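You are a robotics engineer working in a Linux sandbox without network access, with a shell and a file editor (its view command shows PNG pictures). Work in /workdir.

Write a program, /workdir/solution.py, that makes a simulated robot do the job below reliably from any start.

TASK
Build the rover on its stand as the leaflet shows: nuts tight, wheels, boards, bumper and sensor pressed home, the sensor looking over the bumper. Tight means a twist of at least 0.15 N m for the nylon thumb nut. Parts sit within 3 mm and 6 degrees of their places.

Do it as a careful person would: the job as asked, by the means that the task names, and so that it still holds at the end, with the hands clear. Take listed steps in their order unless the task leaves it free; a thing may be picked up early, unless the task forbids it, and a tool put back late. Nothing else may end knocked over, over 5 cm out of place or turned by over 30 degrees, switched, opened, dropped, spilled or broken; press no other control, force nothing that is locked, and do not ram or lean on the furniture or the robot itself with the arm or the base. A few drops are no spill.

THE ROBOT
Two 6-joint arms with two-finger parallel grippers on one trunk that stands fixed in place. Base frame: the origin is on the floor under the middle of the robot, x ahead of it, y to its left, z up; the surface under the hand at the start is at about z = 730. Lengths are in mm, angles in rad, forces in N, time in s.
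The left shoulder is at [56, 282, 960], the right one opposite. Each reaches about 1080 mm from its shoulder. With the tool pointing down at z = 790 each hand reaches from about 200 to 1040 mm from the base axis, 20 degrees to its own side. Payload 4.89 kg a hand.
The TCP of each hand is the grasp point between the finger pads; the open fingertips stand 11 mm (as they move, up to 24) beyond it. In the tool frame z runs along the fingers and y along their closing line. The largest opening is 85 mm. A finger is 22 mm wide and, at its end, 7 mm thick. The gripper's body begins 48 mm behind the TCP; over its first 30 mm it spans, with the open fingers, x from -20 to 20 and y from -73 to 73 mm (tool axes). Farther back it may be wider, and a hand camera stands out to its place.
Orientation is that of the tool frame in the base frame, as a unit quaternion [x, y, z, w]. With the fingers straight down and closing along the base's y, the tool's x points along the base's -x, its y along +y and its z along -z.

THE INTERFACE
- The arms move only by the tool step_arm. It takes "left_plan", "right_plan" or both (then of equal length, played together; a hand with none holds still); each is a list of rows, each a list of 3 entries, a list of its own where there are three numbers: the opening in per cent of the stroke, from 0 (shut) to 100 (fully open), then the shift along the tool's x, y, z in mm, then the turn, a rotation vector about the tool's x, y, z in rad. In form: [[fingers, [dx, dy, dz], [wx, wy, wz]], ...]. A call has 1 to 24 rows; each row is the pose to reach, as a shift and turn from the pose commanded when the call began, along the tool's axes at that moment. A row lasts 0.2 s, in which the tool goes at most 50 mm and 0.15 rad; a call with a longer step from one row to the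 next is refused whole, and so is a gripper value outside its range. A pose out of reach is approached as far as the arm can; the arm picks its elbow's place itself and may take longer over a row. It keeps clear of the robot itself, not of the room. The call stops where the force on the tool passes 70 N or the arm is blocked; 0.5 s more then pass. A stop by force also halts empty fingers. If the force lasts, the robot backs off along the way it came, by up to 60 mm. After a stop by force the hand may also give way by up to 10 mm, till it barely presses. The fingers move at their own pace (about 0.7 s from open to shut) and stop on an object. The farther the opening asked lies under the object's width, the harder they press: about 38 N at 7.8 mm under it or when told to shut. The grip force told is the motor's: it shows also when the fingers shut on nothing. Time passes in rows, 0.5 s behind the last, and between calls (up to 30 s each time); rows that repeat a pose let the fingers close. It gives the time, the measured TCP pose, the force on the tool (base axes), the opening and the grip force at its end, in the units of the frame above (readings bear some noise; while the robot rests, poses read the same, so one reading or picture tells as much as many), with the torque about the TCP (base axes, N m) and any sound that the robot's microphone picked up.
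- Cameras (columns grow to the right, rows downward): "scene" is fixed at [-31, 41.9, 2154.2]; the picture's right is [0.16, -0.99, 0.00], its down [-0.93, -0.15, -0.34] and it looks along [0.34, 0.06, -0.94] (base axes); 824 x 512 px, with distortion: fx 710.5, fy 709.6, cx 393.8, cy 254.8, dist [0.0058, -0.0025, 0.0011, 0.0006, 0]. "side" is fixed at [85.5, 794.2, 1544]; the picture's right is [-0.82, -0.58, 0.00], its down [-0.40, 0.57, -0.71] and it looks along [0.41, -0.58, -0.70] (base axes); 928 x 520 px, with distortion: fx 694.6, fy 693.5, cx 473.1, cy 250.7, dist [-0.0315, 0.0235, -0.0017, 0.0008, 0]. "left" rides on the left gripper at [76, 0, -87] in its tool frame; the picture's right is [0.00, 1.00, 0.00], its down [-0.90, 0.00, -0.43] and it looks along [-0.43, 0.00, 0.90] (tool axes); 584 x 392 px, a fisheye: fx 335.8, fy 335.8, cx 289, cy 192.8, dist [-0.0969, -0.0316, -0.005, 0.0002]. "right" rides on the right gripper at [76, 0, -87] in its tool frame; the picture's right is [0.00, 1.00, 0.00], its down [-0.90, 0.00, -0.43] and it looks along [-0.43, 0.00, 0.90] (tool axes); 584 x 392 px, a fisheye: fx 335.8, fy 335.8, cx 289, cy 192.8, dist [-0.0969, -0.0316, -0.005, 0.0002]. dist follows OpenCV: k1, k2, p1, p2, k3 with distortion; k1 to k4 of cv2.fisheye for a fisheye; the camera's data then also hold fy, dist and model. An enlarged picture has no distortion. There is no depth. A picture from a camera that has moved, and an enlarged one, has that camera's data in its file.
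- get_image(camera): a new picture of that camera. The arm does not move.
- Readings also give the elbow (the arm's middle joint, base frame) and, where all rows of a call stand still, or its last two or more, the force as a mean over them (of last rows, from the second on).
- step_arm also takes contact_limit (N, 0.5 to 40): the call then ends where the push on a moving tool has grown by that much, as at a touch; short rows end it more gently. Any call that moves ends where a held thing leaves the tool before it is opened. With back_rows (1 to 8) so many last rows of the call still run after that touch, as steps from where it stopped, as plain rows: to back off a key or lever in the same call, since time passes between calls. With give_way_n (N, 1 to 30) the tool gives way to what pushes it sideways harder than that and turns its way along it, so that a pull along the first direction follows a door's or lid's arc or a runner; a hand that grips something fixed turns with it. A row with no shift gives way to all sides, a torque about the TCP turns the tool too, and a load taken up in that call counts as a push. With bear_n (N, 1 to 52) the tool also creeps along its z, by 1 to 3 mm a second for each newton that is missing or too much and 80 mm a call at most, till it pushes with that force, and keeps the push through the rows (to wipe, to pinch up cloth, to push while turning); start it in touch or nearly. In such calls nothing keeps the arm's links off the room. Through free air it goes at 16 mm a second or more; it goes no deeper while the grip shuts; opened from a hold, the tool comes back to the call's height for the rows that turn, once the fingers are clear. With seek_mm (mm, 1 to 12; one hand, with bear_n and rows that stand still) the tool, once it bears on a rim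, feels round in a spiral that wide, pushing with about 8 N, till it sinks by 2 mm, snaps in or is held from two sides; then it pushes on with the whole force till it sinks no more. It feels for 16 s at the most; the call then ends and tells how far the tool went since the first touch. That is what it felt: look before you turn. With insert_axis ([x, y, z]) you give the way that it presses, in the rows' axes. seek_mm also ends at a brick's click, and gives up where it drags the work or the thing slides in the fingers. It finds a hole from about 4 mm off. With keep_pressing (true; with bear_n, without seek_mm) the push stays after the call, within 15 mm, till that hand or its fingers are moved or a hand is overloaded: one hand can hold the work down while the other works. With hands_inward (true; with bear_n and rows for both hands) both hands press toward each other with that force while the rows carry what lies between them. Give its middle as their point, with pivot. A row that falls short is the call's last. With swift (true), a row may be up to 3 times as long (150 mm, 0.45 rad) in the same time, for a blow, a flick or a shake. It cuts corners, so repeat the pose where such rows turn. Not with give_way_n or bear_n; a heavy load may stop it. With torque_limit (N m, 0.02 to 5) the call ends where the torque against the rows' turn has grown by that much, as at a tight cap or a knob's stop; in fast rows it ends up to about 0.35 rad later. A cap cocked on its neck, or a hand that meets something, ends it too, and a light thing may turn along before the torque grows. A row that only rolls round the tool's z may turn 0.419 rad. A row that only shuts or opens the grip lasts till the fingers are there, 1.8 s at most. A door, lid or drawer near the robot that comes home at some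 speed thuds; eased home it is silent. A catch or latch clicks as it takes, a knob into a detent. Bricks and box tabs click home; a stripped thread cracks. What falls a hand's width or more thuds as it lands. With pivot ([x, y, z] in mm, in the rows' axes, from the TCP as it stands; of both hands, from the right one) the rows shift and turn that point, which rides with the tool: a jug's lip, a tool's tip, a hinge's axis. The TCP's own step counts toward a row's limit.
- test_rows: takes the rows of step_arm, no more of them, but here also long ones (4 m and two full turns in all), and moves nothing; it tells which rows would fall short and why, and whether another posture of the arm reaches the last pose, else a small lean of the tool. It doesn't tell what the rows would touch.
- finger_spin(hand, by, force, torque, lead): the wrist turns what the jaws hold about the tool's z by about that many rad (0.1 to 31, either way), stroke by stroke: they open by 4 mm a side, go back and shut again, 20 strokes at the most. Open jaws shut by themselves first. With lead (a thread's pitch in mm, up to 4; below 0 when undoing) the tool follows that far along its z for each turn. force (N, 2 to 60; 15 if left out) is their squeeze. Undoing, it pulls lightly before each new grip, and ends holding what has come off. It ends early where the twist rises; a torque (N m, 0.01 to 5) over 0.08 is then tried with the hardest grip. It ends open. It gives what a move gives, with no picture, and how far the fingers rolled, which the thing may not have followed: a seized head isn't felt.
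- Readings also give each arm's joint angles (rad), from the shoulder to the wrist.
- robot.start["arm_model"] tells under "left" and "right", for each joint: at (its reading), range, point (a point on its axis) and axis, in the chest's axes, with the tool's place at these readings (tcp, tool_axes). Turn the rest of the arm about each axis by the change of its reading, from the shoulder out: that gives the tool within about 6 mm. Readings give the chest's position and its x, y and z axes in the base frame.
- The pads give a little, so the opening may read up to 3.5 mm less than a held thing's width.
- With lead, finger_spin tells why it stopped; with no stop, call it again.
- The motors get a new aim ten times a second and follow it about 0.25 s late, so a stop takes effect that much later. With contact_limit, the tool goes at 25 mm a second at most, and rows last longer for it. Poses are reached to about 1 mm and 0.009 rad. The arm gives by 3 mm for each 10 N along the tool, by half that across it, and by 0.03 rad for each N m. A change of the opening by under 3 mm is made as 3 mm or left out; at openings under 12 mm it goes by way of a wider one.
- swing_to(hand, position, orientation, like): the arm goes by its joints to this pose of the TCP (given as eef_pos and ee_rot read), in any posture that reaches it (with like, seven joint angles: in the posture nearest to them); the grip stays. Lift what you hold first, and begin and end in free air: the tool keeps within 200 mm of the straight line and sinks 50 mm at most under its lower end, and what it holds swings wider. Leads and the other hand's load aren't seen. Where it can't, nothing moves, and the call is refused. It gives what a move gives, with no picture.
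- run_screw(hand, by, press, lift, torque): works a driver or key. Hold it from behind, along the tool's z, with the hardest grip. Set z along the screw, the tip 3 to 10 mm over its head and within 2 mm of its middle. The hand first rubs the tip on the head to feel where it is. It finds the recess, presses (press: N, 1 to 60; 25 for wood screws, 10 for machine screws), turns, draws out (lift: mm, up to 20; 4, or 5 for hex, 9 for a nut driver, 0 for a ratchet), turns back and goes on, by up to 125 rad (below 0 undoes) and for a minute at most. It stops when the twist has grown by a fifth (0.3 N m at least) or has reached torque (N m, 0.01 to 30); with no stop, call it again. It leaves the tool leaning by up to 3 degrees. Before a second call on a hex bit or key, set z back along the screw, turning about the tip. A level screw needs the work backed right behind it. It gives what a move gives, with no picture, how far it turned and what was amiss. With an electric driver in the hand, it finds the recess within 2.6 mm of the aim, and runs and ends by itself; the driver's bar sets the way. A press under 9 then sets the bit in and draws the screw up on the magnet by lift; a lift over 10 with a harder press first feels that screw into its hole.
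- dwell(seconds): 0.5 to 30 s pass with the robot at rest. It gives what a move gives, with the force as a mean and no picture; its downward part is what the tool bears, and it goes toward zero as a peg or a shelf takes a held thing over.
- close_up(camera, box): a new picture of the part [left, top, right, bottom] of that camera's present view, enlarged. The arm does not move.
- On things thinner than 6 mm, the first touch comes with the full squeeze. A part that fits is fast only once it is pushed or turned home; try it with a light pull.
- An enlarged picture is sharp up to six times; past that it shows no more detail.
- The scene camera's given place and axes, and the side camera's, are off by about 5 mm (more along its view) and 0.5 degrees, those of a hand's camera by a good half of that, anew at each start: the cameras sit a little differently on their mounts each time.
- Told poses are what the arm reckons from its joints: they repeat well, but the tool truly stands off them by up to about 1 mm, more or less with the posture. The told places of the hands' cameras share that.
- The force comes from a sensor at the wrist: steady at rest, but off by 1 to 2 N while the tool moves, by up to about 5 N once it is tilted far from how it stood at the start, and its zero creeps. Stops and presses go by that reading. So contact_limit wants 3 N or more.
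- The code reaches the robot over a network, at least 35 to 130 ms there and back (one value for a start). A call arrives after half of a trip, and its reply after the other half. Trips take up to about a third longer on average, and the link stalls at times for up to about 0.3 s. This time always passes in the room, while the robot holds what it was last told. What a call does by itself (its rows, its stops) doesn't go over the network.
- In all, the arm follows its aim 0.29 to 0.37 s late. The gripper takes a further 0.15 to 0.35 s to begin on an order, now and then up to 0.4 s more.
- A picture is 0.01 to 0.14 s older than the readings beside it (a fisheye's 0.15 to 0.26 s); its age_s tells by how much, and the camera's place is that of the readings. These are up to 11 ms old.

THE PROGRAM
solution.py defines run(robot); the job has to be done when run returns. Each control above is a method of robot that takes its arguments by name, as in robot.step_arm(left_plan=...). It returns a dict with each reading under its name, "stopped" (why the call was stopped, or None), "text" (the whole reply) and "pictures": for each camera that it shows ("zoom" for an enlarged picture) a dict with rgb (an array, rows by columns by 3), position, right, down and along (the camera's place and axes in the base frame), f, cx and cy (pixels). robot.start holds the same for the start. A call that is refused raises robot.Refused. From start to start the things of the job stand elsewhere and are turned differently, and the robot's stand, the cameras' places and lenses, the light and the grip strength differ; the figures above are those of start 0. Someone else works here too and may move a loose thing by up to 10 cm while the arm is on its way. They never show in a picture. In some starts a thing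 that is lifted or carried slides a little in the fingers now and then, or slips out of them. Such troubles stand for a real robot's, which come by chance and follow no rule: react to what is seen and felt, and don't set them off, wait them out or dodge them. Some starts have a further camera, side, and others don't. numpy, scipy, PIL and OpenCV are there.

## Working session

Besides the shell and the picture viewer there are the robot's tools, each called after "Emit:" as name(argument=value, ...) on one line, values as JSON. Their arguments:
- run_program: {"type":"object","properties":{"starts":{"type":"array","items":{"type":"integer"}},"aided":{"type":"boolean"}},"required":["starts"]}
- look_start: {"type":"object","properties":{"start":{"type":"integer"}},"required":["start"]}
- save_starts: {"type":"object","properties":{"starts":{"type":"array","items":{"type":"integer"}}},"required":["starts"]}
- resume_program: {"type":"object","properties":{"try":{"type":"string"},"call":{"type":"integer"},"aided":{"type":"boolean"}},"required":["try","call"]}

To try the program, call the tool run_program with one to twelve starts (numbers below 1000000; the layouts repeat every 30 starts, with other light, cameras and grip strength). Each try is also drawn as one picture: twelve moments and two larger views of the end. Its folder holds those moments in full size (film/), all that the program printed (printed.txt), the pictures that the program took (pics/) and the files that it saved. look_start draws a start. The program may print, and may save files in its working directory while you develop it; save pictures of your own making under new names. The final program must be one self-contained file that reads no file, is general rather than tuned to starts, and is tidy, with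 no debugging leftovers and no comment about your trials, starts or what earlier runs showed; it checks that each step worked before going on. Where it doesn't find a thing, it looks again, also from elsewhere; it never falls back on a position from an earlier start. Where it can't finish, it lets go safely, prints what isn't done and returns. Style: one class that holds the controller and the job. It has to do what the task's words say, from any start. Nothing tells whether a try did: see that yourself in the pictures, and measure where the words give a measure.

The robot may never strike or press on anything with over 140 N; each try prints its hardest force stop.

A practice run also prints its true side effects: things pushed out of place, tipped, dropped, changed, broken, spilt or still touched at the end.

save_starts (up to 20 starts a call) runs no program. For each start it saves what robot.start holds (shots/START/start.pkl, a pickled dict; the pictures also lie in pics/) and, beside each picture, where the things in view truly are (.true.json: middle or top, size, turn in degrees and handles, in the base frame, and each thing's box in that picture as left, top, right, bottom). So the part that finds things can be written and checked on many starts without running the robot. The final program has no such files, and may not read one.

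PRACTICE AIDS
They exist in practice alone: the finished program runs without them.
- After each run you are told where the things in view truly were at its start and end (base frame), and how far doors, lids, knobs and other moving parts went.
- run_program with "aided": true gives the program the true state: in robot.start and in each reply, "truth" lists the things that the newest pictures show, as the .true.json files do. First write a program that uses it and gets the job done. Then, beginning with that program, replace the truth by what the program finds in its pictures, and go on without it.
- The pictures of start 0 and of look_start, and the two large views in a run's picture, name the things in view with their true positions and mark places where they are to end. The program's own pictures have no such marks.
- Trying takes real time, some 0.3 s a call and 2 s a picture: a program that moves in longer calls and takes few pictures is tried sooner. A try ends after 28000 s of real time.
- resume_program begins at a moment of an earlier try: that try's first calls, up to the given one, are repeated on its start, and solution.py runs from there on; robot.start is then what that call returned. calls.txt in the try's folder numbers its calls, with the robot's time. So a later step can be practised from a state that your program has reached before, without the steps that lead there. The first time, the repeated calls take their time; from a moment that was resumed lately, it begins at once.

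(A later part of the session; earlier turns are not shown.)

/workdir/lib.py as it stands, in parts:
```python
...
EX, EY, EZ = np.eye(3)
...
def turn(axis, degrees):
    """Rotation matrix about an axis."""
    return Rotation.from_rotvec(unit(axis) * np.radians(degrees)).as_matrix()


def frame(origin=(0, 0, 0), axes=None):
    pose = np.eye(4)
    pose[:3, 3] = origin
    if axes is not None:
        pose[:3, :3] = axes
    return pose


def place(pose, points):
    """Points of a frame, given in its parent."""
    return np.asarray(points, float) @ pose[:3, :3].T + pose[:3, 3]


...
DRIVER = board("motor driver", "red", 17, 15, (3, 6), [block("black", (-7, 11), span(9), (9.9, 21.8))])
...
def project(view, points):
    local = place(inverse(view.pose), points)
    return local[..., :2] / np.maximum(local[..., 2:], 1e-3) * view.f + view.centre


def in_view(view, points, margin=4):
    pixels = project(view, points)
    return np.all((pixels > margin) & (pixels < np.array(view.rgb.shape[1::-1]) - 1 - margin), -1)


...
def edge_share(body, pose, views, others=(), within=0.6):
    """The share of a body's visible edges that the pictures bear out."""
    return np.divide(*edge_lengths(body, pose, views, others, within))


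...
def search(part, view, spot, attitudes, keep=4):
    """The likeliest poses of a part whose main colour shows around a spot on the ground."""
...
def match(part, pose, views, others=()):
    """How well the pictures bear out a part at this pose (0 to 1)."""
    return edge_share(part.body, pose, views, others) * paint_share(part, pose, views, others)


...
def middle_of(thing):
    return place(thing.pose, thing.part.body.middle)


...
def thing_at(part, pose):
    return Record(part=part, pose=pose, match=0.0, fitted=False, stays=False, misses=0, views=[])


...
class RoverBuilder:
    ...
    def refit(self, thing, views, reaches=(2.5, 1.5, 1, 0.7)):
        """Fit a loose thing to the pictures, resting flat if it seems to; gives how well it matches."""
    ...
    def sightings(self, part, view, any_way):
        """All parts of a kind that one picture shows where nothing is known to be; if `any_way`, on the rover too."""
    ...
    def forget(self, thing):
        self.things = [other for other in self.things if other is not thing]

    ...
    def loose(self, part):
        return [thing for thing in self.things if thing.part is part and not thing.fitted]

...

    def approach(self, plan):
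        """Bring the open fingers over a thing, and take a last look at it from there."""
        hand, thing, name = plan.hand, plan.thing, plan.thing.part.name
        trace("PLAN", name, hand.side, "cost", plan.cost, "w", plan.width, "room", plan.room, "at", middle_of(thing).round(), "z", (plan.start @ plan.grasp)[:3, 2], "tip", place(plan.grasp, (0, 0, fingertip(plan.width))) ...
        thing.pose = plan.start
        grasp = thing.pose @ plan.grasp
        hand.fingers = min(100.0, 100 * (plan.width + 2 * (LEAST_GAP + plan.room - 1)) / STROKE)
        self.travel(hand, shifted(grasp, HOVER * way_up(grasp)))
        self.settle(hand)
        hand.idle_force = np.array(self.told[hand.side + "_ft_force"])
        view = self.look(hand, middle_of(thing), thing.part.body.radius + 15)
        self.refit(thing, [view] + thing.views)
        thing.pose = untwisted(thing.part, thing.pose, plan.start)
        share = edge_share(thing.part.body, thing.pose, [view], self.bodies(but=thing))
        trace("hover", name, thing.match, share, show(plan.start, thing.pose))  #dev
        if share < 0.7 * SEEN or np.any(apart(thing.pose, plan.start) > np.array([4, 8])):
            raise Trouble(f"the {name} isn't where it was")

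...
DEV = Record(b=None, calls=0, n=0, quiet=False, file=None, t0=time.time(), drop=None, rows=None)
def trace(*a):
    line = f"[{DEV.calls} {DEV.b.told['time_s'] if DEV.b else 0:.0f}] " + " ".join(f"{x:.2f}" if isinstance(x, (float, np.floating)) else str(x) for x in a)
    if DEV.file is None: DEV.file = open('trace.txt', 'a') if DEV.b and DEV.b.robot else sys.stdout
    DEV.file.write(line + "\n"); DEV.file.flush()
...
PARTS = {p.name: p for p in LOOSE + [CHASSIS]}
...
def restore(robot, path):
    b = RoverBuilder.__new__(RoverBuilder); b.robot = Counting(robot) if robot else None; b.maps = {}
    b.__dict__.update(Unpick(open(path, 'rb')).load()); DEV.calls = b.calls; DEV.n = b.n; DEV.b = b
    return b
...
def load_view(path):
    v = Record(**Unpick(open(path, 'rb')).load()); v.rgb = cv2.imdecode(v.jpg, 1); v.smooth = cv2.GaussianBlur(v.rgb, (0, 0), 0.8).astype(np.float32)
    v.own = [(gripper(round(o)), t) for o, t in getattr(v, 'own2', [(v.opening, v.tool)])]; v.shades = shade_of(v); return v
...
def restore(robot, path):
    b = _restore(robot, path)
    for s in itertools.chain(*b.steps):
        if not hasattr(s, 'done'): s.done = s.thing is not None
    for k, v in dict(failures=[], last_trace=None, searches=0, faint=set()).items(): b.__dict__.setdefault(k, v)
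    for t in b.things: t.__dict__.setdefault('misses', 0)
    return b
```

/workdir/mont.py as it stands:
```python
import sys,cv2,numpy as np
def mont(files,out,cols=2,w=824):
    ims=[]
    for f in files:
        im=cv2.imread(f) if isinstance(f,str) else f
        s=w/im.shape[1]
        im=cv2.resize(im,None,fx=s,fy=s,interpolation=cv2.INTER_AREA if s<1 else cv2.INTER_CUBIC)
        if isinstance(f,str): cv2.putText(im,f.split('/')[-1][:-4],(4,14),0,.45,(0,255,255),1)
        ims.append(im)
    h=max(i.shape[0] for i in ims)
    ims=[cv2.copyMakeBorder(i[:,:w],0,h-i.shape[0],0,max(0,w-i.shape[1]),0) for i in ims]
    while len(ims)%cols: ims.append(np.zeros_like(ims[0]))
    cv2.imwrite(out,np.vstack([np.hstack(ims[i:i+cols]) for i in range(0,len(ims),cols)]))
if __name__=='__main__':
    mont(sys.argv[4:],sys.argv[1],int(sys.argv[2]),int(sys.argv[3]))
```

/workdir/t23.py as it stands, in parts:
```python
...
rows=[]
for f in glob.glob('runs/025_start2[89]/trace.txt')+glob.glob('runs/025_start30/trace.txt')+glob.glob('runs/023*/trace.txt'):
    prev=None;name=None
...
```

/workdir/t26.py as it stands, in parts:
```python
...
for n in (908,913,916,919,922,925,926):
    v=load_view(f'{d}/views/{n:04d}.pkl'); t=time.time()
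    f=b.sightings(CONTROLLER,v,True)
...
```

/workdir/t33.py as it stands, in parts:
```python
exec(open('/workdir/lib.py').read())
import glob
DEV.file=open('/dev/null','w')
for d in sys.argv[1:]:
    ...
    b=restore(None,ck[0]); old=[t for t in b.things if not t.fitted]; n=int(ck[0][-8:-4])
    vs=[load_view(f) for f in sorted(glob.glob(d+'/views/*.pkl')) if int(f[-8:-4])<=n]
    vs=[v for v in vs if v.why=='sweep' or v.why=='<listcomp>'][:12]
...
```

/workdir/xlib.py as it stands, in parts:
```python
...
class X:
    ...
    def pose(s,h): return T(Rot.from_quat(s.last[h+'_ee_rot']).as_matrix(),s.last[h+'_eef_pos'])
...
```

View /workdir/v/b.png

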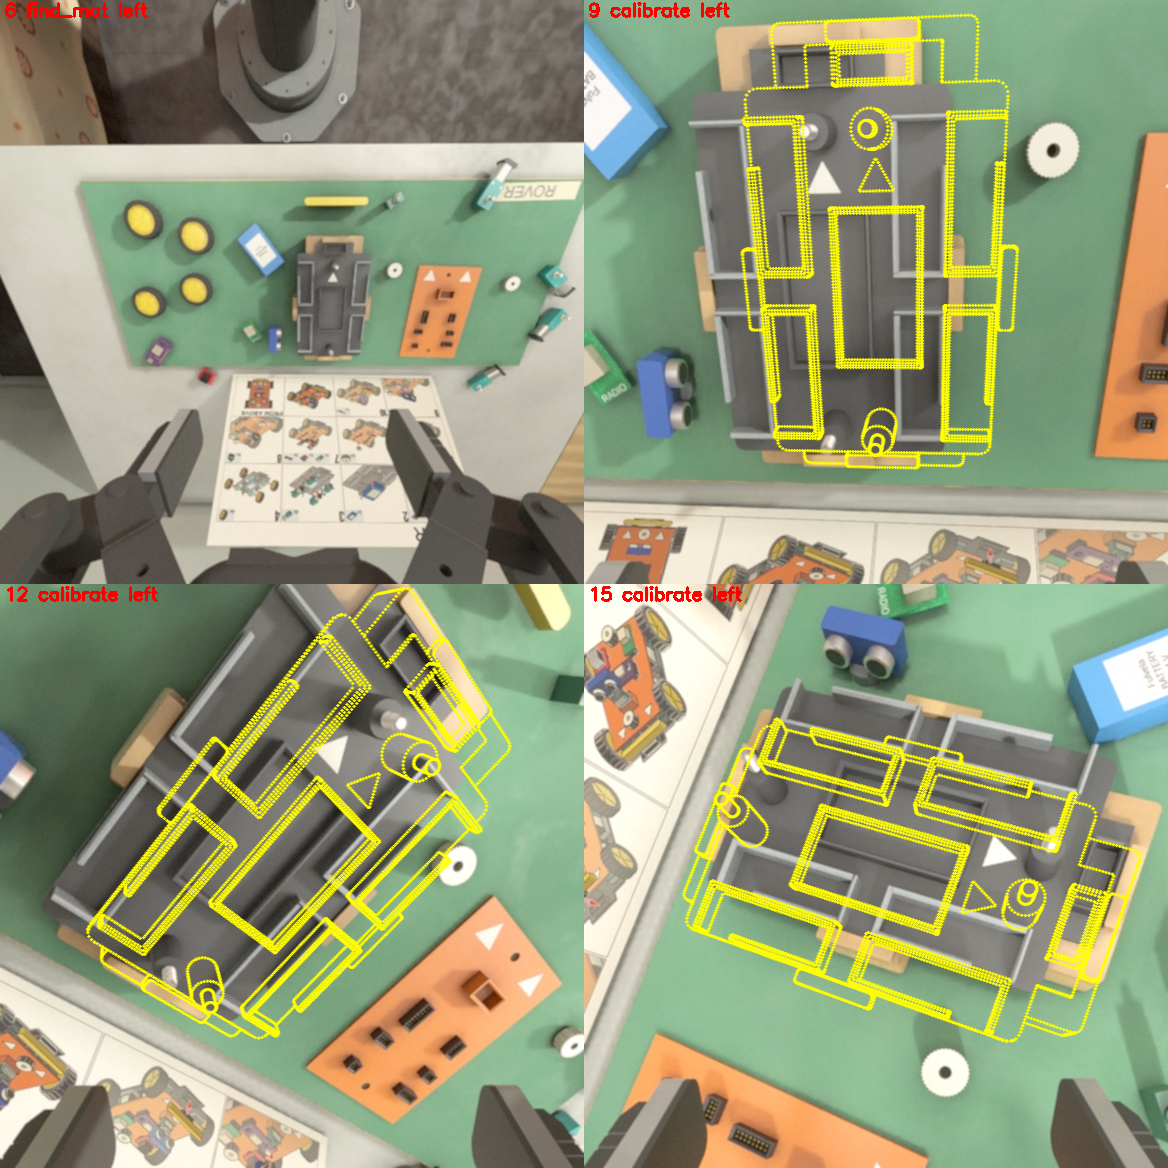

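```bash
cd /workdir; cat > t34.py <<'EOF'
exec(open('/workdir/lib.py').read())
from mont import mont
import glob
d='/workdir/runs/031_start48'
b=restore(None,d+'/ck/0772.pkl'); t=b.loose(DRIVER)[0]; print(t.match, np.degrees(np.arctan2(t.pose[1,0],t.pose[0,0])))
pivot=frame(DRIVER.body.middle); flip=pivot@frame(axes=turn(EZ,180))@inverse(pivot)
ims=[]; b.forget(t)
for f in sorted(glob.glob(d+'/views/*.pkl')):
    n=int(f[-8:-4])
    if n>779: break
    v=load_view(f)
    if not in_view(v,place(t.pose,DRIVER.body.hull)).all(): continue
    r=[]
    for p in (t.pose,t.pose@flip):
        g=thing_at(DRIVER,p); b.refit(g,[v]); r.append((round(float(g.match),2),round(edge_share(DRIVER.body,g.pose,[v]),2)))
    print(n,v.why,r,[(round(float(s.match),2),round(np.degrees(np.arctan2(s.pose[1,0],s.pose[0,0])))) for s in b.sightings(DRIVER,v,False)] if v.why!='approach' else '')
    c=project(v,middle_of(t)); H=v.f/place(inverse(v.pose),middle_of(t))[2]*30; S=150/H
    im=cv2.warpAffine(v.rgb,np.array([[S,0,-S*(c[0]-H)],[0,S,-S*(c[1]-H)]]),(300,300),flags=cv2.INTER_CUBIC)[...,::-1].copy()
    cv2.putText(im,str(n),(4,16),0,.6,(0,255,255),2); ims.append(im)
mont(ims[-12:],'v/a.png',4,300)
EOF
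python3 t34.py
```

```text
0.6266667657917537 -148.63347399348774
6 find_mat [(0.3, np.float64(0.44)), (0.36, np.float64(0.52))] []
21 calibrate [(0.33, np.float64(0.39)), (0.35, np.float64(0.47))] []
48 calibrate [(0.0, np.float64(0.0)), (0.0, np.float64(0.0))] []
73 sweep [(0.47, np.float64(0.61)), (0.57, np.float64(0.66))] [(0.59, 31)]
77 sweep [(0.63, np.float64(0.87)), (0.59, np.float64(0.78))] [(0.62, -149)]
121 line_up [(0.33, np.float64(0.46)), (0.56, np.float64(0.72))] []
124 line_up [(0.38, np.float64(0.49)), (0.63, np.float64(0.74))] []
351 inspect [(0.47, np.float64(0.7)), (0.58, np.float64(0.77))] [(0.58, 31)]
720 inspect [(0.67, np.float64(0.82)), (0.83, np.float64(0.89))] [(0.83, 31)]
775 inspect [(0.61, np.float64(0.76)), (0.71, np.float64(0.82))] [(0.72, 31)]
778 approach [(0.61, np.float64(0.77)), (0.75, np.float64(0.86))] 
```

View /workdir/v/a.png

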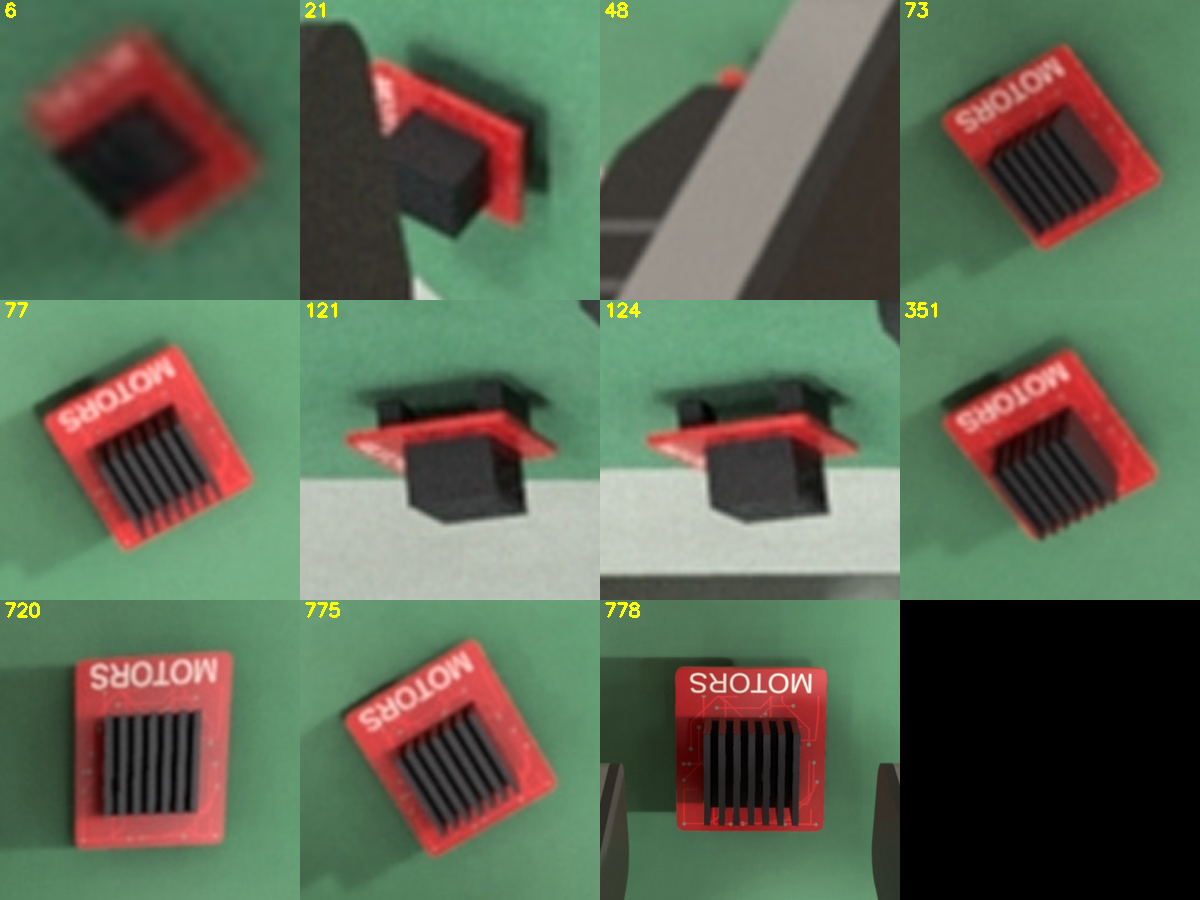

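```bash
cd /workdir; cat > t35.py <<'EOF'
exec(open('/workdir/lib.py').read())
import glob,re
DEV.file=open('/dev/null','w')
res={}
for d in sys.argv[1:]:
    lines=open(d+'/trace.txt').read().splitlines()
    if not glob.glob(d+'/ck/*'): continue
    b=restore(None,sorted(glob.glob(d+'/ck/*'))[0])
    ns=sorted(int(f[-8:-4]) for f in glob.glob(d+'/views/*.pkl'))
    for l in lines:
        m=re.match(r'\[(\d+) \d+\] hover (motor driver|receiver|controller|servo|deck|sensor|motor) ',l)
        if not m: continue
        n=int(m[1]); part=PARTS[m[2]]
        v=load_view(f'{d}/views/{n:04d}.pkl'); 
        if v.why!='approach': continue
        prev=[load_view(f'{d}/views/{k:04d}.pkl') for k in ns[max(0,ns.index(n)-3):ns.index(n)]]
        prev=[w for w in prev if w.why=='inspect']
        b.things=v.things; 
        t=min(b.loose(part),key=lambda t:np.linalg.norm(project(v,middle_of(t))-292)); b.forget(t)
        pivot=frame(part.body.middle); flip=pivot@frame(axes=turn(EZ,180))@inverse(pivot)
        out=[]
        for views in ([v],prev[-1:],[v]+prev):
            if not views: out.append(np.nan); continue
            r=[b.refit(thing_at(part,p),views) for p in (t.pose,t.pose@flip)]
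            out.append(r[0]-r[1])
        res.setdefault(part.name,[]).append((out,d[-11:],n,len(prev)))
for k,r in res.items():
    r.sort(key=lambda x:x[0][2]); a=np.array([x[0] for x in r])
    print(k,len(r),'median',np.nanmedian(a,0),'min',np.nanmin(a,0))
    for x in r[:4]: print('    ',np.array(x[0]),*x[1:])
EOF
(OMP_NUM_THREADS=1 timeout 560 python3 t35.py runs/030_* runs/029_* > o2.txt 2>&1 &) ; OMP_NUM_THREADS=1 timeout 560 python3 t35.py runs/031_*; sleep 5; cat o2.txt
```

```text
motor 59 median [0.7  0.68 0.62] min [0.56 0.54 0.54]
     [0.66 0.66 0.54] 031_start54 139 3
     [0.69 0.71 0.54] 031_start51 224 1
     [0.76 0.67 0.55] 031_start53 264 1
     [0.74 0.67 0.56] 031_start47 115 3
motor driver 15 median [0.23 0.15 0.15] min [-0.14 -0.1  -0.11]
     [-0.14 -0.1  -0.11] 031_start48 778 1
     [0.13 0.18 0.12] 031_start45 750 1
     [0.11 0.09 0.12] 031_start51 755 3
     [0.09 0.13 0.12] 031_start50 782 1
sensor 17 median [0.64 0.58 0.57] min [0.58 0.39 0.48]
     [0.6  0.46 0.48] 031_start53 832 1
     [0.68 0.39 0.49] 031_start44 256 2
     [0.58 0.43 0.5 ] 031_start49 282 1
     [0.64 0.58 0.52] 031_start52 860 3
deck 12 median [0.35 0.35 0.34] min [0.   0.31 0.14]
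     [0.   0.34 0.14] 031_start47 436 1
     [0.34 0.32 0.32] 031_start50 419 1
     [0.3  0.36 0.33] 031_start49 435 1
     [0.37 0.31 0.33] 031_start46 394 1
controller 11 median [0.43 0.37 0.35] min [0.08 0.31 0.24]
     [0.13 0.37 0.24] 031_start51 700 1
     [0.08 0.41 0.25] 031_start52 729 1
     [0.42 0.32 0.34] 031_start45 701 3
     [0.46 0.32 0.35] 031_start48 729 3
receiver 14 median [0.34 0.26 0.27] min [0.15 0.2  0.21]
     [0.15 0.31 0.21] 031_start44 798 1
     [0.36 0.2  0.23] 031_start47 753 3
     [0.21 0.25 0.24] 031_start53 746 1
     [0.3  0.25 0.25] 031_start50 754 1
servo 16 median [-0.01  0.25  0.09] min [-0.08 -0.03  0.05]
     [-0.01  0.21  0.05] 031_start48 886 3
     [0.01 0.23 0.05] 031_start50 814 3
     [0.04 0.25 0.06] 031_start46 807 3
     [-0.02  0.23  0.07] 031_start54 273 3
```

```bash
cd /workdir; cat o2.txt; grep -h "reconsider motor driver" runs/0[23]*/trace.txt | cut -c1-220; grep -h -A3 "PLAN motor driver" runs/03[01]*/trace.txt runs/029*/trace.txt | grep -E "hover" | cut -c1-60
```

```text
motor 69 median [0.68 0.69 0.62] min [-0.03  0.51  0.36]
     [-0.03  0.56  0.36] 030_start43 170 3
     [0.64 0.63 0.49] 029_start34 119 3
     [0.74 0.77 0.5 ] 030_start39 213 1
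     [0.77 0.73 0.52] 030_start37 201 1
sensor 18 median [0.62 0.5  0.53] min [0.   0.41 0.13]
     [0.   0.48 0.13] 030_start36 256 1
     [0.61 0.46 0.46] 029_start33 793 1
     [0.64 0.45 0.48] 030_start41 941 3
     [0.63 0.46 0.49] 030_start39 803 3
deck 13 median [0.36 0.35 0.35] min [0.27 0.31 0.31]
     [0.32 0.36 0.31] 030_start37 396 1
     [0.34 0.34 0.32] 030_start42 484 1
     [0.36 0.31 0.32] 030_start36 440 1
     [0.33 0.33 0.33] 030_start43 471 1
motor driver 14 median [0.25 0.17 0.19] min [-0.    0.13  0.07]
     [-0.    0.21  0.07] 030_start39 721 1
     [0.27 0.14 0.13] 030_start37 227 1
     [0.05 0.14 0.13] 029_start32 779 1
     [0.24 0.18 0.17] 030_start40 754 1
receiver 18 median [0.35 0.23 0.26] min [0.11 0.21 0.11]
     [0.11 0.21 0.11] 030_start41 775 3
     [0.17 0.28 0.19] 029_start33 694 1
     [0.21 0.27 0.21] 029_start35 729 1
     [0.11 0.21 0.21] 029_start32 754 3
controller 12 median [0.43 0.39 0.41] min [0.41 0.29 0.34]
     [0.44 0.29 0.34] 030_start38 734 3
     [0.45 0.39 0.39] 030_start37 931 1
     [0.42 0.34 0.39] 030_start41 296 1
     [0.41 0.37 0.39] 030_start41 722 1
servo 17 median [-0.01  0.25  0.09] min [-0.05 -0.13  0.06]
     [0.01 0.25 0.06] 029_start34 774 3
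     [0.02 0.25 0.06] 029_start33 749 3
     [-0.04  0.34  0.07] 030_start38 813 3
     [-0.03  0.15  0.07] 030_start39 772 3
[840 1750] reconsider motor driver [0.6  0.3  0.41 0.61 0.58 0.32 0.52 0.41 0.33] [142.  -1.  55. 145. 136.   8.  99.  59.  13.] [-0.3   0.39  0.9   1.45  4.39  0.76] tilt 0.11
[865 1791] reconsider motor driver [0.66 0.27 0.43 0.66 0.66 0.4  0.38 0.36 0.37] [174. -75.  65. 174. 174.  55.  33.  35.  36.] [-0.17  0.21  0.33 -0.3   0.3  -0.53] tilt 0.00
[868 1936] reconsider motor driver [0.42 0.18 0.26 0.26 0.28 0.25 0.38 0.36 0.4 ] [ 53. -53. -17. -19. -11. -23.  30.  22.  39.] [-1.93  1.6   5.41  3.36  4.23  0.53] tilt 6.33
[883 1960] reconsider motor driver [0.64 0.24 0.35 0.58 0.36 0.36 0.44 0.36 0.53] [168. -29.  21. 132.  26.  26.  62.  29.  98.] [-2.35  0.44  6.06  1.47  3.71  0.92] tilt 4.15
[908 2005] reconsider motor driver [0.63 0.27 0.43 0.63 0.61 0.62 0.63 0.35 0.27] [173. -47.  69. 173. 160. 161. 172.  24. -17.] [-0.1   0.41  0.14  0.39 -0.44 -0.04] tilt 0.05
[1172 2436] reconsider motor driver [0.7  0.24 0.43 0.71 0.52 0.43 0.43 0.3  0.42] [171. -67.  38. 171.  90.  54.  54.  -7.  50.] [ 0.68 -0.78 -2.07  1.13 -0.81 -0.18] tilt 35.13
[1200 2484] reconsider motor driver [0.68 0.17 0.4  0.68 0.68 0.56 0.37 0.42 0.68] [164. -63.  41. 164. 164. 112.  13.  36. 164.] [-0.75 -0.36  1.15 -1.56  0.79 -0.58] tilt 48.50
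[734 1562] reconsider motor driver [0.77 0.27 0.47 0.77 0.49 0.39 0.77 0.4  0.58] [191. -80.  45. 190.  71.  19. 191.   5. 109.] [ 0.47 -0.86 -0.23 -1.39 -0.18 -0.36] tilt 35.57
[801 1768] reconsider motor driver [0.68 0.32 0.44 0.39 0.68 0.43 0.68 0.44 0.53] [184. -41.  51.  18. 183.  63. 184.  67. 116.] [-0.85 -0.8   2.36 -0.32  3.04 -0.86] tilt 21.87
[283 568] reconsider motor driver [0.6  0.28 0.47 0.6  0.36 0.24 0.59 0.6  0.37] [161. -48.  90. 161.  34. -28. 158. 161.  36.] [ 0.37 -0.04 -0.   -0.    0.   -0.  ] tilt 0.00
[826 1758] reconsider motor driver [0.58 0.26 0.44 0.57 0.44 0.57 0.58 0.3  0.48] [ 136. -103.   70.  133.   68.  133.  137.    0.   93.] [ 1.23  0.42 -3.28  0.48 -0.26 -0.33] tilt 0.50
[778 1651] reconsider motor driver [0.58 0.24 0.45 0.41 0.58 0.32 0.58 0.46 0.47] [150. -83.  80.  58. 150.   7. 151.  84.  94.] [ 0.47 -0.42 -0.   -0.    0.   -0.54] tilt 0.00
[862 1867] reconsider motor driver [0.41 0.21 0.18 0.42 0.29 0.44 0.39 0.29 0.49] [ 56. -45. -50.  58.  -5.  68.  44.  -7.  89.] [  0.38  -0.58   1.73  10.41  -7.84 179.19] tilt 13.07
[252 526] reconsider motor driver [0.61 0.33 0.55 0.61 0.55 0.61 0.55] [165.  15. 133. 165. 134. 165. 133.] [ 0.22 -0.4  -2.45  0.12  2.33 -0.07] tilt 0.00
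[752 1666] reconsider motor driver [0.61 0.36 0.48 0.61 0.46 0.33 0.61 0.27 0.5 ] [162.  -6.  93. 163.  82.  15. 162. -12. 103.] [ 0.46 -0.48 -0.11 -0.05  0.   -0.33] tilt 0.05
[227 461] hover motor driver 0.74 0.93 [-0.37 -0.5  -0.    0
[980 2073] hover motor driver 0.70 0.95 [ 0.43  0.02 -0.43 -
[783 1694] hover motor driver 0.84 0.96 [ 0.36  0.16 -0.   -
[721 1525] hover motor driver 0.00 0.00 [ 0.28 -0.03  0.07 -
[735 1546] hover motor driver 0.69 0.98 [-0.47 -0.03  0.   -
[754 1637] hover motor driver 0.79 0.98 [ 0.51 -1.03  0.    
[881 1934] hover motor driver 0.79 0.97 [ 0.1  -0.13  0.   -
[860 1812] hover motor driver 0.79 0.96 [ 0.08 -0.31  0.   -
[806 1776] hover motor driver 0.71 0.92 [-0.08  0.07 -0.32  
[219 453] hover motor driver 0.75 0.97 [-0.36 -0.18  0.   -0
[286 579] hover motor driver 0.65 0.92 [ 0.02 -0.02 -0.    0
[829 1763] hover motor driver 0.60 0.83 [-0.15 -0.13 -0.11 -
[750 1626] hover motor driver 0.75 0.86 [ 0.53 -0.11  0.    
[775 1644] hover motor driver 0.79 0.96 [ 0.37 -0.58  0.    
[781 1657] hover motor driver 0.63 0.97 [-0.1  -0.1  -0.    
[778 1700] hover motor driver 0.61 0.77 [ 0.48  0.28 -0.   -
[865 1874] hover motor driver 0.60 0.93 [ 0.32  0.82  0.95  
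[754 1611] hover motor driver 0.82 0.94 [ 1.13 -0.22 -0.   -
[255 534] hover motor driver 0.67 0.88 [-0.06 -0.17 -0.    0
[782 1668] hover motor driver 0.39 0.94 [ 0.11  0.12 -0.22  
[755 1674] hover motor driver 0.57 0.97 [-0.02  0.   -0.09  
[779 1696] hover motor driver 0.76 0.96 [ 0.53 -0.34 -0.   -
[774 1703] hover motor driver 0.82 0.94 [ 0.34 -0.51 -0.    
[755 1604] hover motor driver 0.79 0.97 [ 0.57 -0.03  0.    
[278 568] hover motor driver 0.67 0.90 [-0.08 -0.09 -0.   -0
[779 1669] hover motor driver 0.74 0.86 [-0.05  0.28  0.1   
[717 1509] hover motor driver 0.78 0.94 [ 0.27  0.25 -0.   -
[737 1567] hover motor driver 0.75 0.86 [ 0.02  0.1  -1.38 -
[751 1518] hover motor driver 0.78 0.97 [-0.19 -0.38  0.   -
```

```bash
cd /workdir; for f in runs/02[3-9]*/trace.txt runs/03*/trace.txt; do awk -v f=$(echo $f | cut -d/ -f2) '/ PLAN /{name=$4" "$5} /\] sought 12/{print f, name, $0}' $f; done | cut -c1-170; echo; for f in runs/029*/trace.txt runs/03*/trace.txt; do awk '/ PLAN /{name=$4} /\] in /{print name, "in"} /\] sought 7/{print name, "s7"}' $f; done | sort | uniq -c; grep -h TROUBLE runs/031*/trace.txt | grep -v "chassis doesn" | cut -c1-120
```

```text
023_start24 wheel right [468 933] sought 12 -0.04 [-0.96 -0.03 -1.79  0.6  -0.2  -0.22] [ 0.2 -3.3  2.1]
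023_start26 wheel left [426 905] sought 12 -0.90 [-1.33  0.88 -3.71 -1.28  0.24  1.26] [5.  6.2 1.3]
023_start27 wheel right [289 602] sought 12 -0.86 [ 0.79 -0.85 -2.62  1.02 -0.3   0.64] [-0.6 -1.9 -0.2]
025_start31 receiver right [761 1718] sought 12 5.79 [ 3.11 -0.59 -5.8  -0.16 -0.13  1.87] [ 0.3 -0.5  1.2]
025_start31 receiver right [772 1750] sought 12 3.81 [ 0.99 -0.41 -3.81  0.27 -0.03 -0.15] [ 0.2 -0.2  8.5]
025_start31 receiver right [783 1767] sought 12 3.93 [ 0.33  0.24 -3.93  0.18 -0.03  0.63] [0.  0.1 2.9]
025_start31 receiver right [825 1858] sought 12 3.70 [-2.23  0.97 -3.69  1.09  0.08 -3.71] [0.3 1.3 1.4]
025_start31 receiver right [836 1877] sought 12 3.49 [-1.51 -3.23 -3.48  0.87  0.02  0.6 ] [-0.4 -0.4  2. ]
028_start20 receiver left [1140 2376] sought 12 3.04 [ 0.11 -0.95 -3.04  0.04  0.1   0.15] [0.3 0.1 2. ]
028_start20 motor driver [1219 2523] sought 12 1.68 [-0.12 -1.38 -1.68 -0.13 -0.03 -0.18] [ 1.  -0.2  1.2]
029_start32 receiver right [769 1654] sought 12 2.07 [-1.42  0.4  -2.06  0.29 -1.16  0.29] [-0.8 -0.3  1.4]
029_start34 deck left [433 916] sought 12 3.12 [-0.05 -0.4  -3.12 -0.1   0.45 -1.36] [2.  2.2 7.1]
029_start34 motor driver [756 1599] sought 12 1.82 [ 0.13  0.39 -1.82  0.53 -0.06  0.03] [ 0.2 -0.5  1.5]
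029_start35 controller right [719 1462] sought 12 0.27 [-0.38  0.11 -0.26  0.13 -0.22  0.4 ] [-0.1  1.3  1.9]
029_start35 motor driver [767 1546] sought 12 1.69 [ 0.75  0.56 -1.69 -0.37  0.82 -0.26] [0.  0.9 1.6]
030_start36 wheel left [426 904] sought 12 -0.62 [-0.47  0.61 -1.45 -0.71  0.27 -0.16] [0.9 3.6 0. ]
030_start37 receiver right [968 2050] sought 12 2.82 [-1.98  1.1  -2.81  0.2  -0.71 -1.98] [-4.3  2.6  7.5]
030_start38 wheel left [426 910] sought 12 0.80 [-0.01 -0.81 -1.26 -0.64 -0.17  0.03] [-0.3  3.2  1.4]
030_start38 receiver right [773 1678] sought 12 1.87 [-0.78 -0.58 -1.87  0.45 -0.58  0.11] [ 0.  -1.2  3. ]
030_start40 receiver right [744 1620] sought 12 0.47 [ 0.33 -0.37 -0.47  0.35  0.29 -0.32] [ 0.2 -0.6  1.8]
030_start41 receiver left [833 1832] sought 12 7.66 [ 0.66  0.07 -7.66 -0.09  0.7  -0.22] [ 1.7 -1.5  7.4]
030_start41 receiver left [844 1863] sought 12 8.41 [-0.77  2.58 -8.41 -0.32  0.15  0.3 ] [0.3 2.7 6.8]
030_start41 receiver left [855 1888] sought 12 3.37 [ 0.77 -3.29 -3.36  0.05 -0.2  -2.04] [-0.5 -0.6  1.8]
030_start42 wheel right [372 748] sought 12 0.61 [-0.84  0.61 -1.22  0.58 -0.04 -0.3 ] [-0.3 -1.   0.8]
030_start42 receiver right [848 1791] sought 12 2.07 [ 0.64 -1.28 -2.08 -0.93 -0.29 -0.5 ] [-0.5 -0.8  0.7]
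030_start43 wheel left [399 865] sought 12 5.77 [-0.52 -5.76 -0.3  -0.17 -1.13 -0.19] [-3.5  8.4  0.9]
030_start43 wheel left [410 903] sought 12 7.06 [-0.6  -7.07 -2.06  0.03  1.11  0.09] [-1.4  6.1 -0.1]
030_start43 wheel left [421 929] sought 12 -1.90 [-0.89  1.9   1.48 -0.55  0.37 -0.05] [-0.4  3.6 -1. ]
030_start43 receiver right [788 1746] sought 12 0.30 [-0.51  0.07 -0.3   0.38  0.2   0.1 ] [-0.5 -0.4  1.2]
030_start43 sensor right [876 1920] sought 12 1.68 [-1.04 -1.1  -1.68  0.1  -0.18 -1.09] [-1.9 -0.8  9.5]
031_start44 wheel left [449 940] sought 12 -0.82 [-0.41  0.81 -1.12 -0.6  -0.33  0.35] [-0.8  1.8 -0.1]
031_start44 receiver right [813 1739] sought 12 2.01 [ 0.1   0.48 -2.01 -0.03  0.17  0.27] [-0.3 -0.2  3.7]
031_start45 receiver right [739 1608] sought 12 1.23 [ 1.47 -0.59 -1.24  0.02  0.14  0.19] [ 1.7 -4.5  8.5]
031_start46 receiver right [765 1627] sought 12 1.55 [-0.2  -0.19 -1.55 -0.02  0.68 -0.05] [-0.6 -0.7  2. ]
031_start47 wheel right [358 775] sought 12 -0.85 [-2.68 -0.84 -2.17  1.56 -0.23 -1.38] [-3.7 -7.9  3.1]
031_start47 wheel left [423 919] sought 12 0.52 [-0.48 -0.53 -1.01 -0.47  0.09  0.47] [1.1 1.2 0.8]
031_start48 nut left [494 1057] sought 12 3.77 [ 6.5   0.72 -3.78  0.17  1.28  0.25] [-0.7 -0.3  0.7]
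031_start48 controller right [746 1643] sought 12 1.32 [ 0.44  0.48 -1.32 -0.11  0.13 -0.15] [ 0.4 -1.4  2.3]
031_start48 motor driver [797 1749] sought 12 7.54 [ 0.41 -0.15 -7.54  0.21  0.66  0.82] [ 0.7 -4.  10.1]
031_start48 motor driver [814 1788] sought 12 2.84 [ 2.64 -0.35 -2.74 -1.24  1.57 -0.84] [-0.9  0.1  1.1]
031_start49 receiver right [743 1592] sought 12 3.16 [-0.93  1.3  -3.16  0.66 -0.19  0.55] [-1.3  0.8  0.6]
031_start49 motor driver [770 1639] sought 12 1.66 [ 0.81  0.71 -1.66  0.08  0.72 -0.38] [0.  1.2 2.8]
031_start50 receiver right [770 1643] sought 12 1.64 [-0.58  0.27 -1.63 -0.24 -0.26  0.01] [-0.3  0.2  1.9]
031_start50 motor driver [797 1696] sought 12 1.86 [-0.41 -0.26 -1.86 -0.81 -0.4  -0.36] [-0.4 -0.1  2.5]
031_start51 nut left [468 996] sought 12 4.51 [ 1.8   0.9  -4.52 -0.19 -0.07  0.14] [1.6 0.1 0.5]
031_start51 nut left [602 1303] sought 12 4.59 [ 0.88 -1.74 -4.59 -0.08 -0.09 -0.07] [-0.9  0.4  2. ]
031_start51 receiver right [739 1646] sought 12 1.93 [-0.02 -0.01 -1.93 -0.21  0.88  0.05] [ 0.  -0.4  2.6]
031_start53 motor driver [790 1732] sought 12 0.43 [ 0.45  0.04 -0.43 -0.52  0.28  0.08] [-0.1  1.   1.3]
031_start54 wheel left [409 869] sought 12 -1.11 [-1.    1.11 -2.06 -1.57 -0.29  0.46] [-0.7  2.1  0.8]

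     23 battery in
     22 bumper in
     22 controller in
     13 controller s7
     23 deck in
      2 deck s7
    115 motor in
     31 motor s7
     45 nut in
     22 nut s7
     24 receiver in
     35 receiver s7
     22 sensor in
      4 sensor s7
     22 servo in
      5 servo s7
     94 wheel in
     68 wheel s7
[223 461] TROUBLE the motor driver slipped out of the fingers 
[246 503] TROUBLE the fingers didn't close on the nut 
[271 549] TROUBLE the nut has been moved 
[436 944] TROUBLE the deck isn't where it was 
[442 951] TROUBLE the deck has been moved 
[848 1844] TROUBLE the motor driver isn't home 
[871 1884] TROUBLE the motor driver is fast on the rover 
[89 198] TROUBLE the battery slipped out of the fingers 
[160 332] TROUBLE the motor slipped out of the fingers 
[842 1808] TROUBLE the sensor slipped out of the fingers 
[83 180] TROUBLE the battery isn't where it was 
[89 190] TROUBLE the battery has been moved 
```

```bash
cd /workdir; grep -h "reconsider" runs/029*/trace.txt runs/03*/trace.txt | python3 -c "
import sys,re,collections
d=collections.defaultdict(list)
for l in sys.stdin:
    m=re.search(r'reconsider ([a-z ]+) \[([^\]]*)\]',l); d[m[1]].append(max(map(float,m[2].split())))
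for k,v in d.items(): print(k,len(v),sorted(v)[:8],sorted(v)[len(v)//2])
"; grep -h "hover" runs/029*/trace.txt runs/03*/trace.txt | python3 -c "
import sys,re,collections
d=collections.defaultdict(list)
for l in sys.stdin:
    m=re.search(r'hover ([a-z ]+) ([\d.]+) ([\d.]+)',l); d[m[1]].append(float(m[3]))
for k,v in d.items(): print('hover',k,len(v),sorted(v)[:8],sorted(v)[len(v)//2])
"; grep -h "] last " runs/029*/trace.txt runs/03*/trace.txt | python3 -c "
import sys,re,collections
d=collections.defaultdict(list)
for l in sys.stdin:
    m=re.search(r'last ([a-z ]+) ([\d.]+)',l); d[m[1]].append(float(m[2]))
for k,v in d.items(): print('last',k,len(v),sorted(v)[:8],sorted(v)[len(v)//2])
"; grep -h "] cal " runs/029*/trace.txt runs/03*/trace.txt | sed 's/.*cal \[//; s/\].*//' | awk '{m=0; for(i=1;i<=NF;i++) if($i>m) m=$i; print m}' | sort -n | head -8 | tr '\n' ' '
```

```text
motor 58 [0.64, 0.64, 0.64, 0.65, 0.65, 0.66, 0.66, 0.67] 0.71
nut 89 [0.27, 0.28, 0.33, 0.38, 0.42, 0.47, 0.47, 0.47] 0.72
receiver 6 [0.48, 0.56, 0.63, 0.67, 0.69, 0.73] 0.67
servo 33 [0.59, 0.62, 0.63, 0.64, 0.64, 0.64, 0.65, 0.66] 0.69
sensor 5 [0.59, 0.61, 0.61, 0.61, 0.66] 0.61
deck 1 [0.78] 0.78
bumper 12 [0.75, 0.75, 0.75, 0.75, 0.76, 0.76, 0.76, 0.77] 0.76
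motor driver 8 [0.49, 0.58, 0.58, 0.6, 0.61, 0.61, 0.68, 0.77] 0.61
wheel 7 [0.59, 0.6, 0.64, 0.64, 0.65, 0.66, 0.66] 0.64
controller 4 [0.65, 0.66, 0.66, 0.71] 0.66
battery 4 [0.78, 0.81, 0.81, 0.84] 0.81
hover battery 28 [0.0, 0.04, 0.95, 0.97, 0.98, 0.98, 0.98, 0.98] 0.99
hover motor 128 [0.09, 0.54, 0.57, 0.63, 0.65, 0.66, 0.67, 0.7] 0.93
hover motor driver 29 [0.0, 0.77, 0.83, 0.86, 0.86, 0.86, 0.88, 0.9] 0.94
hover sensor 35 [0.0, 0.81, 0.82, 0.85, 0.89, 0.9, 0.9, 0.9] 0.94
hover wheel 95 [0.05, 0.05, 0.71, 0.74, 0.74, 0.76, 0.76, 0.77] 0.8
hover deck 25 [0.05, 0.83, 0.84, 0.84, 0.9, 0.92, 0.92, 0.93] 0.94
hover nut 81 [0.0, 0.0, 0.0, 0.0, 0.12, 0.13, 0.15, 0.16] 0.73
hover controller 23 [0.85, 0.86, 0.89, 0.89, 0.89, 0.9, 0.9, 0.9] 0.91
hover receiver 32 [0.76, 0.87, 0.87, 0.88, 0.88, 0.88, 0.9, 0.91] 0.94
hover servo 33 [0.72, 0.76, 0.77, 0.78, 0.79, 0.79, 0.8, 0.81] 0.86
hover bumper 22 [0.88, 0.92, 0.92, 0.93, 0.93, 0.93, 0.93, 0.93] 0.94
last wheel 88 [0.47, 0.5, 0.5, 0.52, 0.52, 0.52, 0.53, 0.53] 0.62
last deck 22 [0.81, 0.83, 0.83, 0.83, 0.84, 0.84, 0.85, 0.85] 0.85
last nut 44 [0.62, 0.65, 0.66, 0.67, 0.69, 0.72, 0.74, 0.74] 0.84
last controller 22 [0.67, 0.69, 0.72, 0.76, 0.78, 0.79, 0.8, 0.8] 0.81
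last receiver 22 [0.74, 0.75, 0.77, 0.78, 0.79, 0.79, 0.8, 0.81] 0.82
last motor driver 22 [0.27, 0.72, 0.72, 0.73, 0.75, 0.76, 0.76, 0.78] 0.8
last servo 22 [0.73, 0.76, 0.77, 0.78, 0.8, 0.81, 0.82, 0.84] 0.86
last sensor 22 [0.75, 0.75, 0.78, 0.82, 0.83, 0.83, 0.84, 0.85] 0.85
last bumper 22 [0.56, 0.59, 0.66, 0.69, 0.69, 0.7, 0.72, 0.72] 0.78
0.74 0.76 0.76 0.76 0.76 0.76 0.76 0.76 
```

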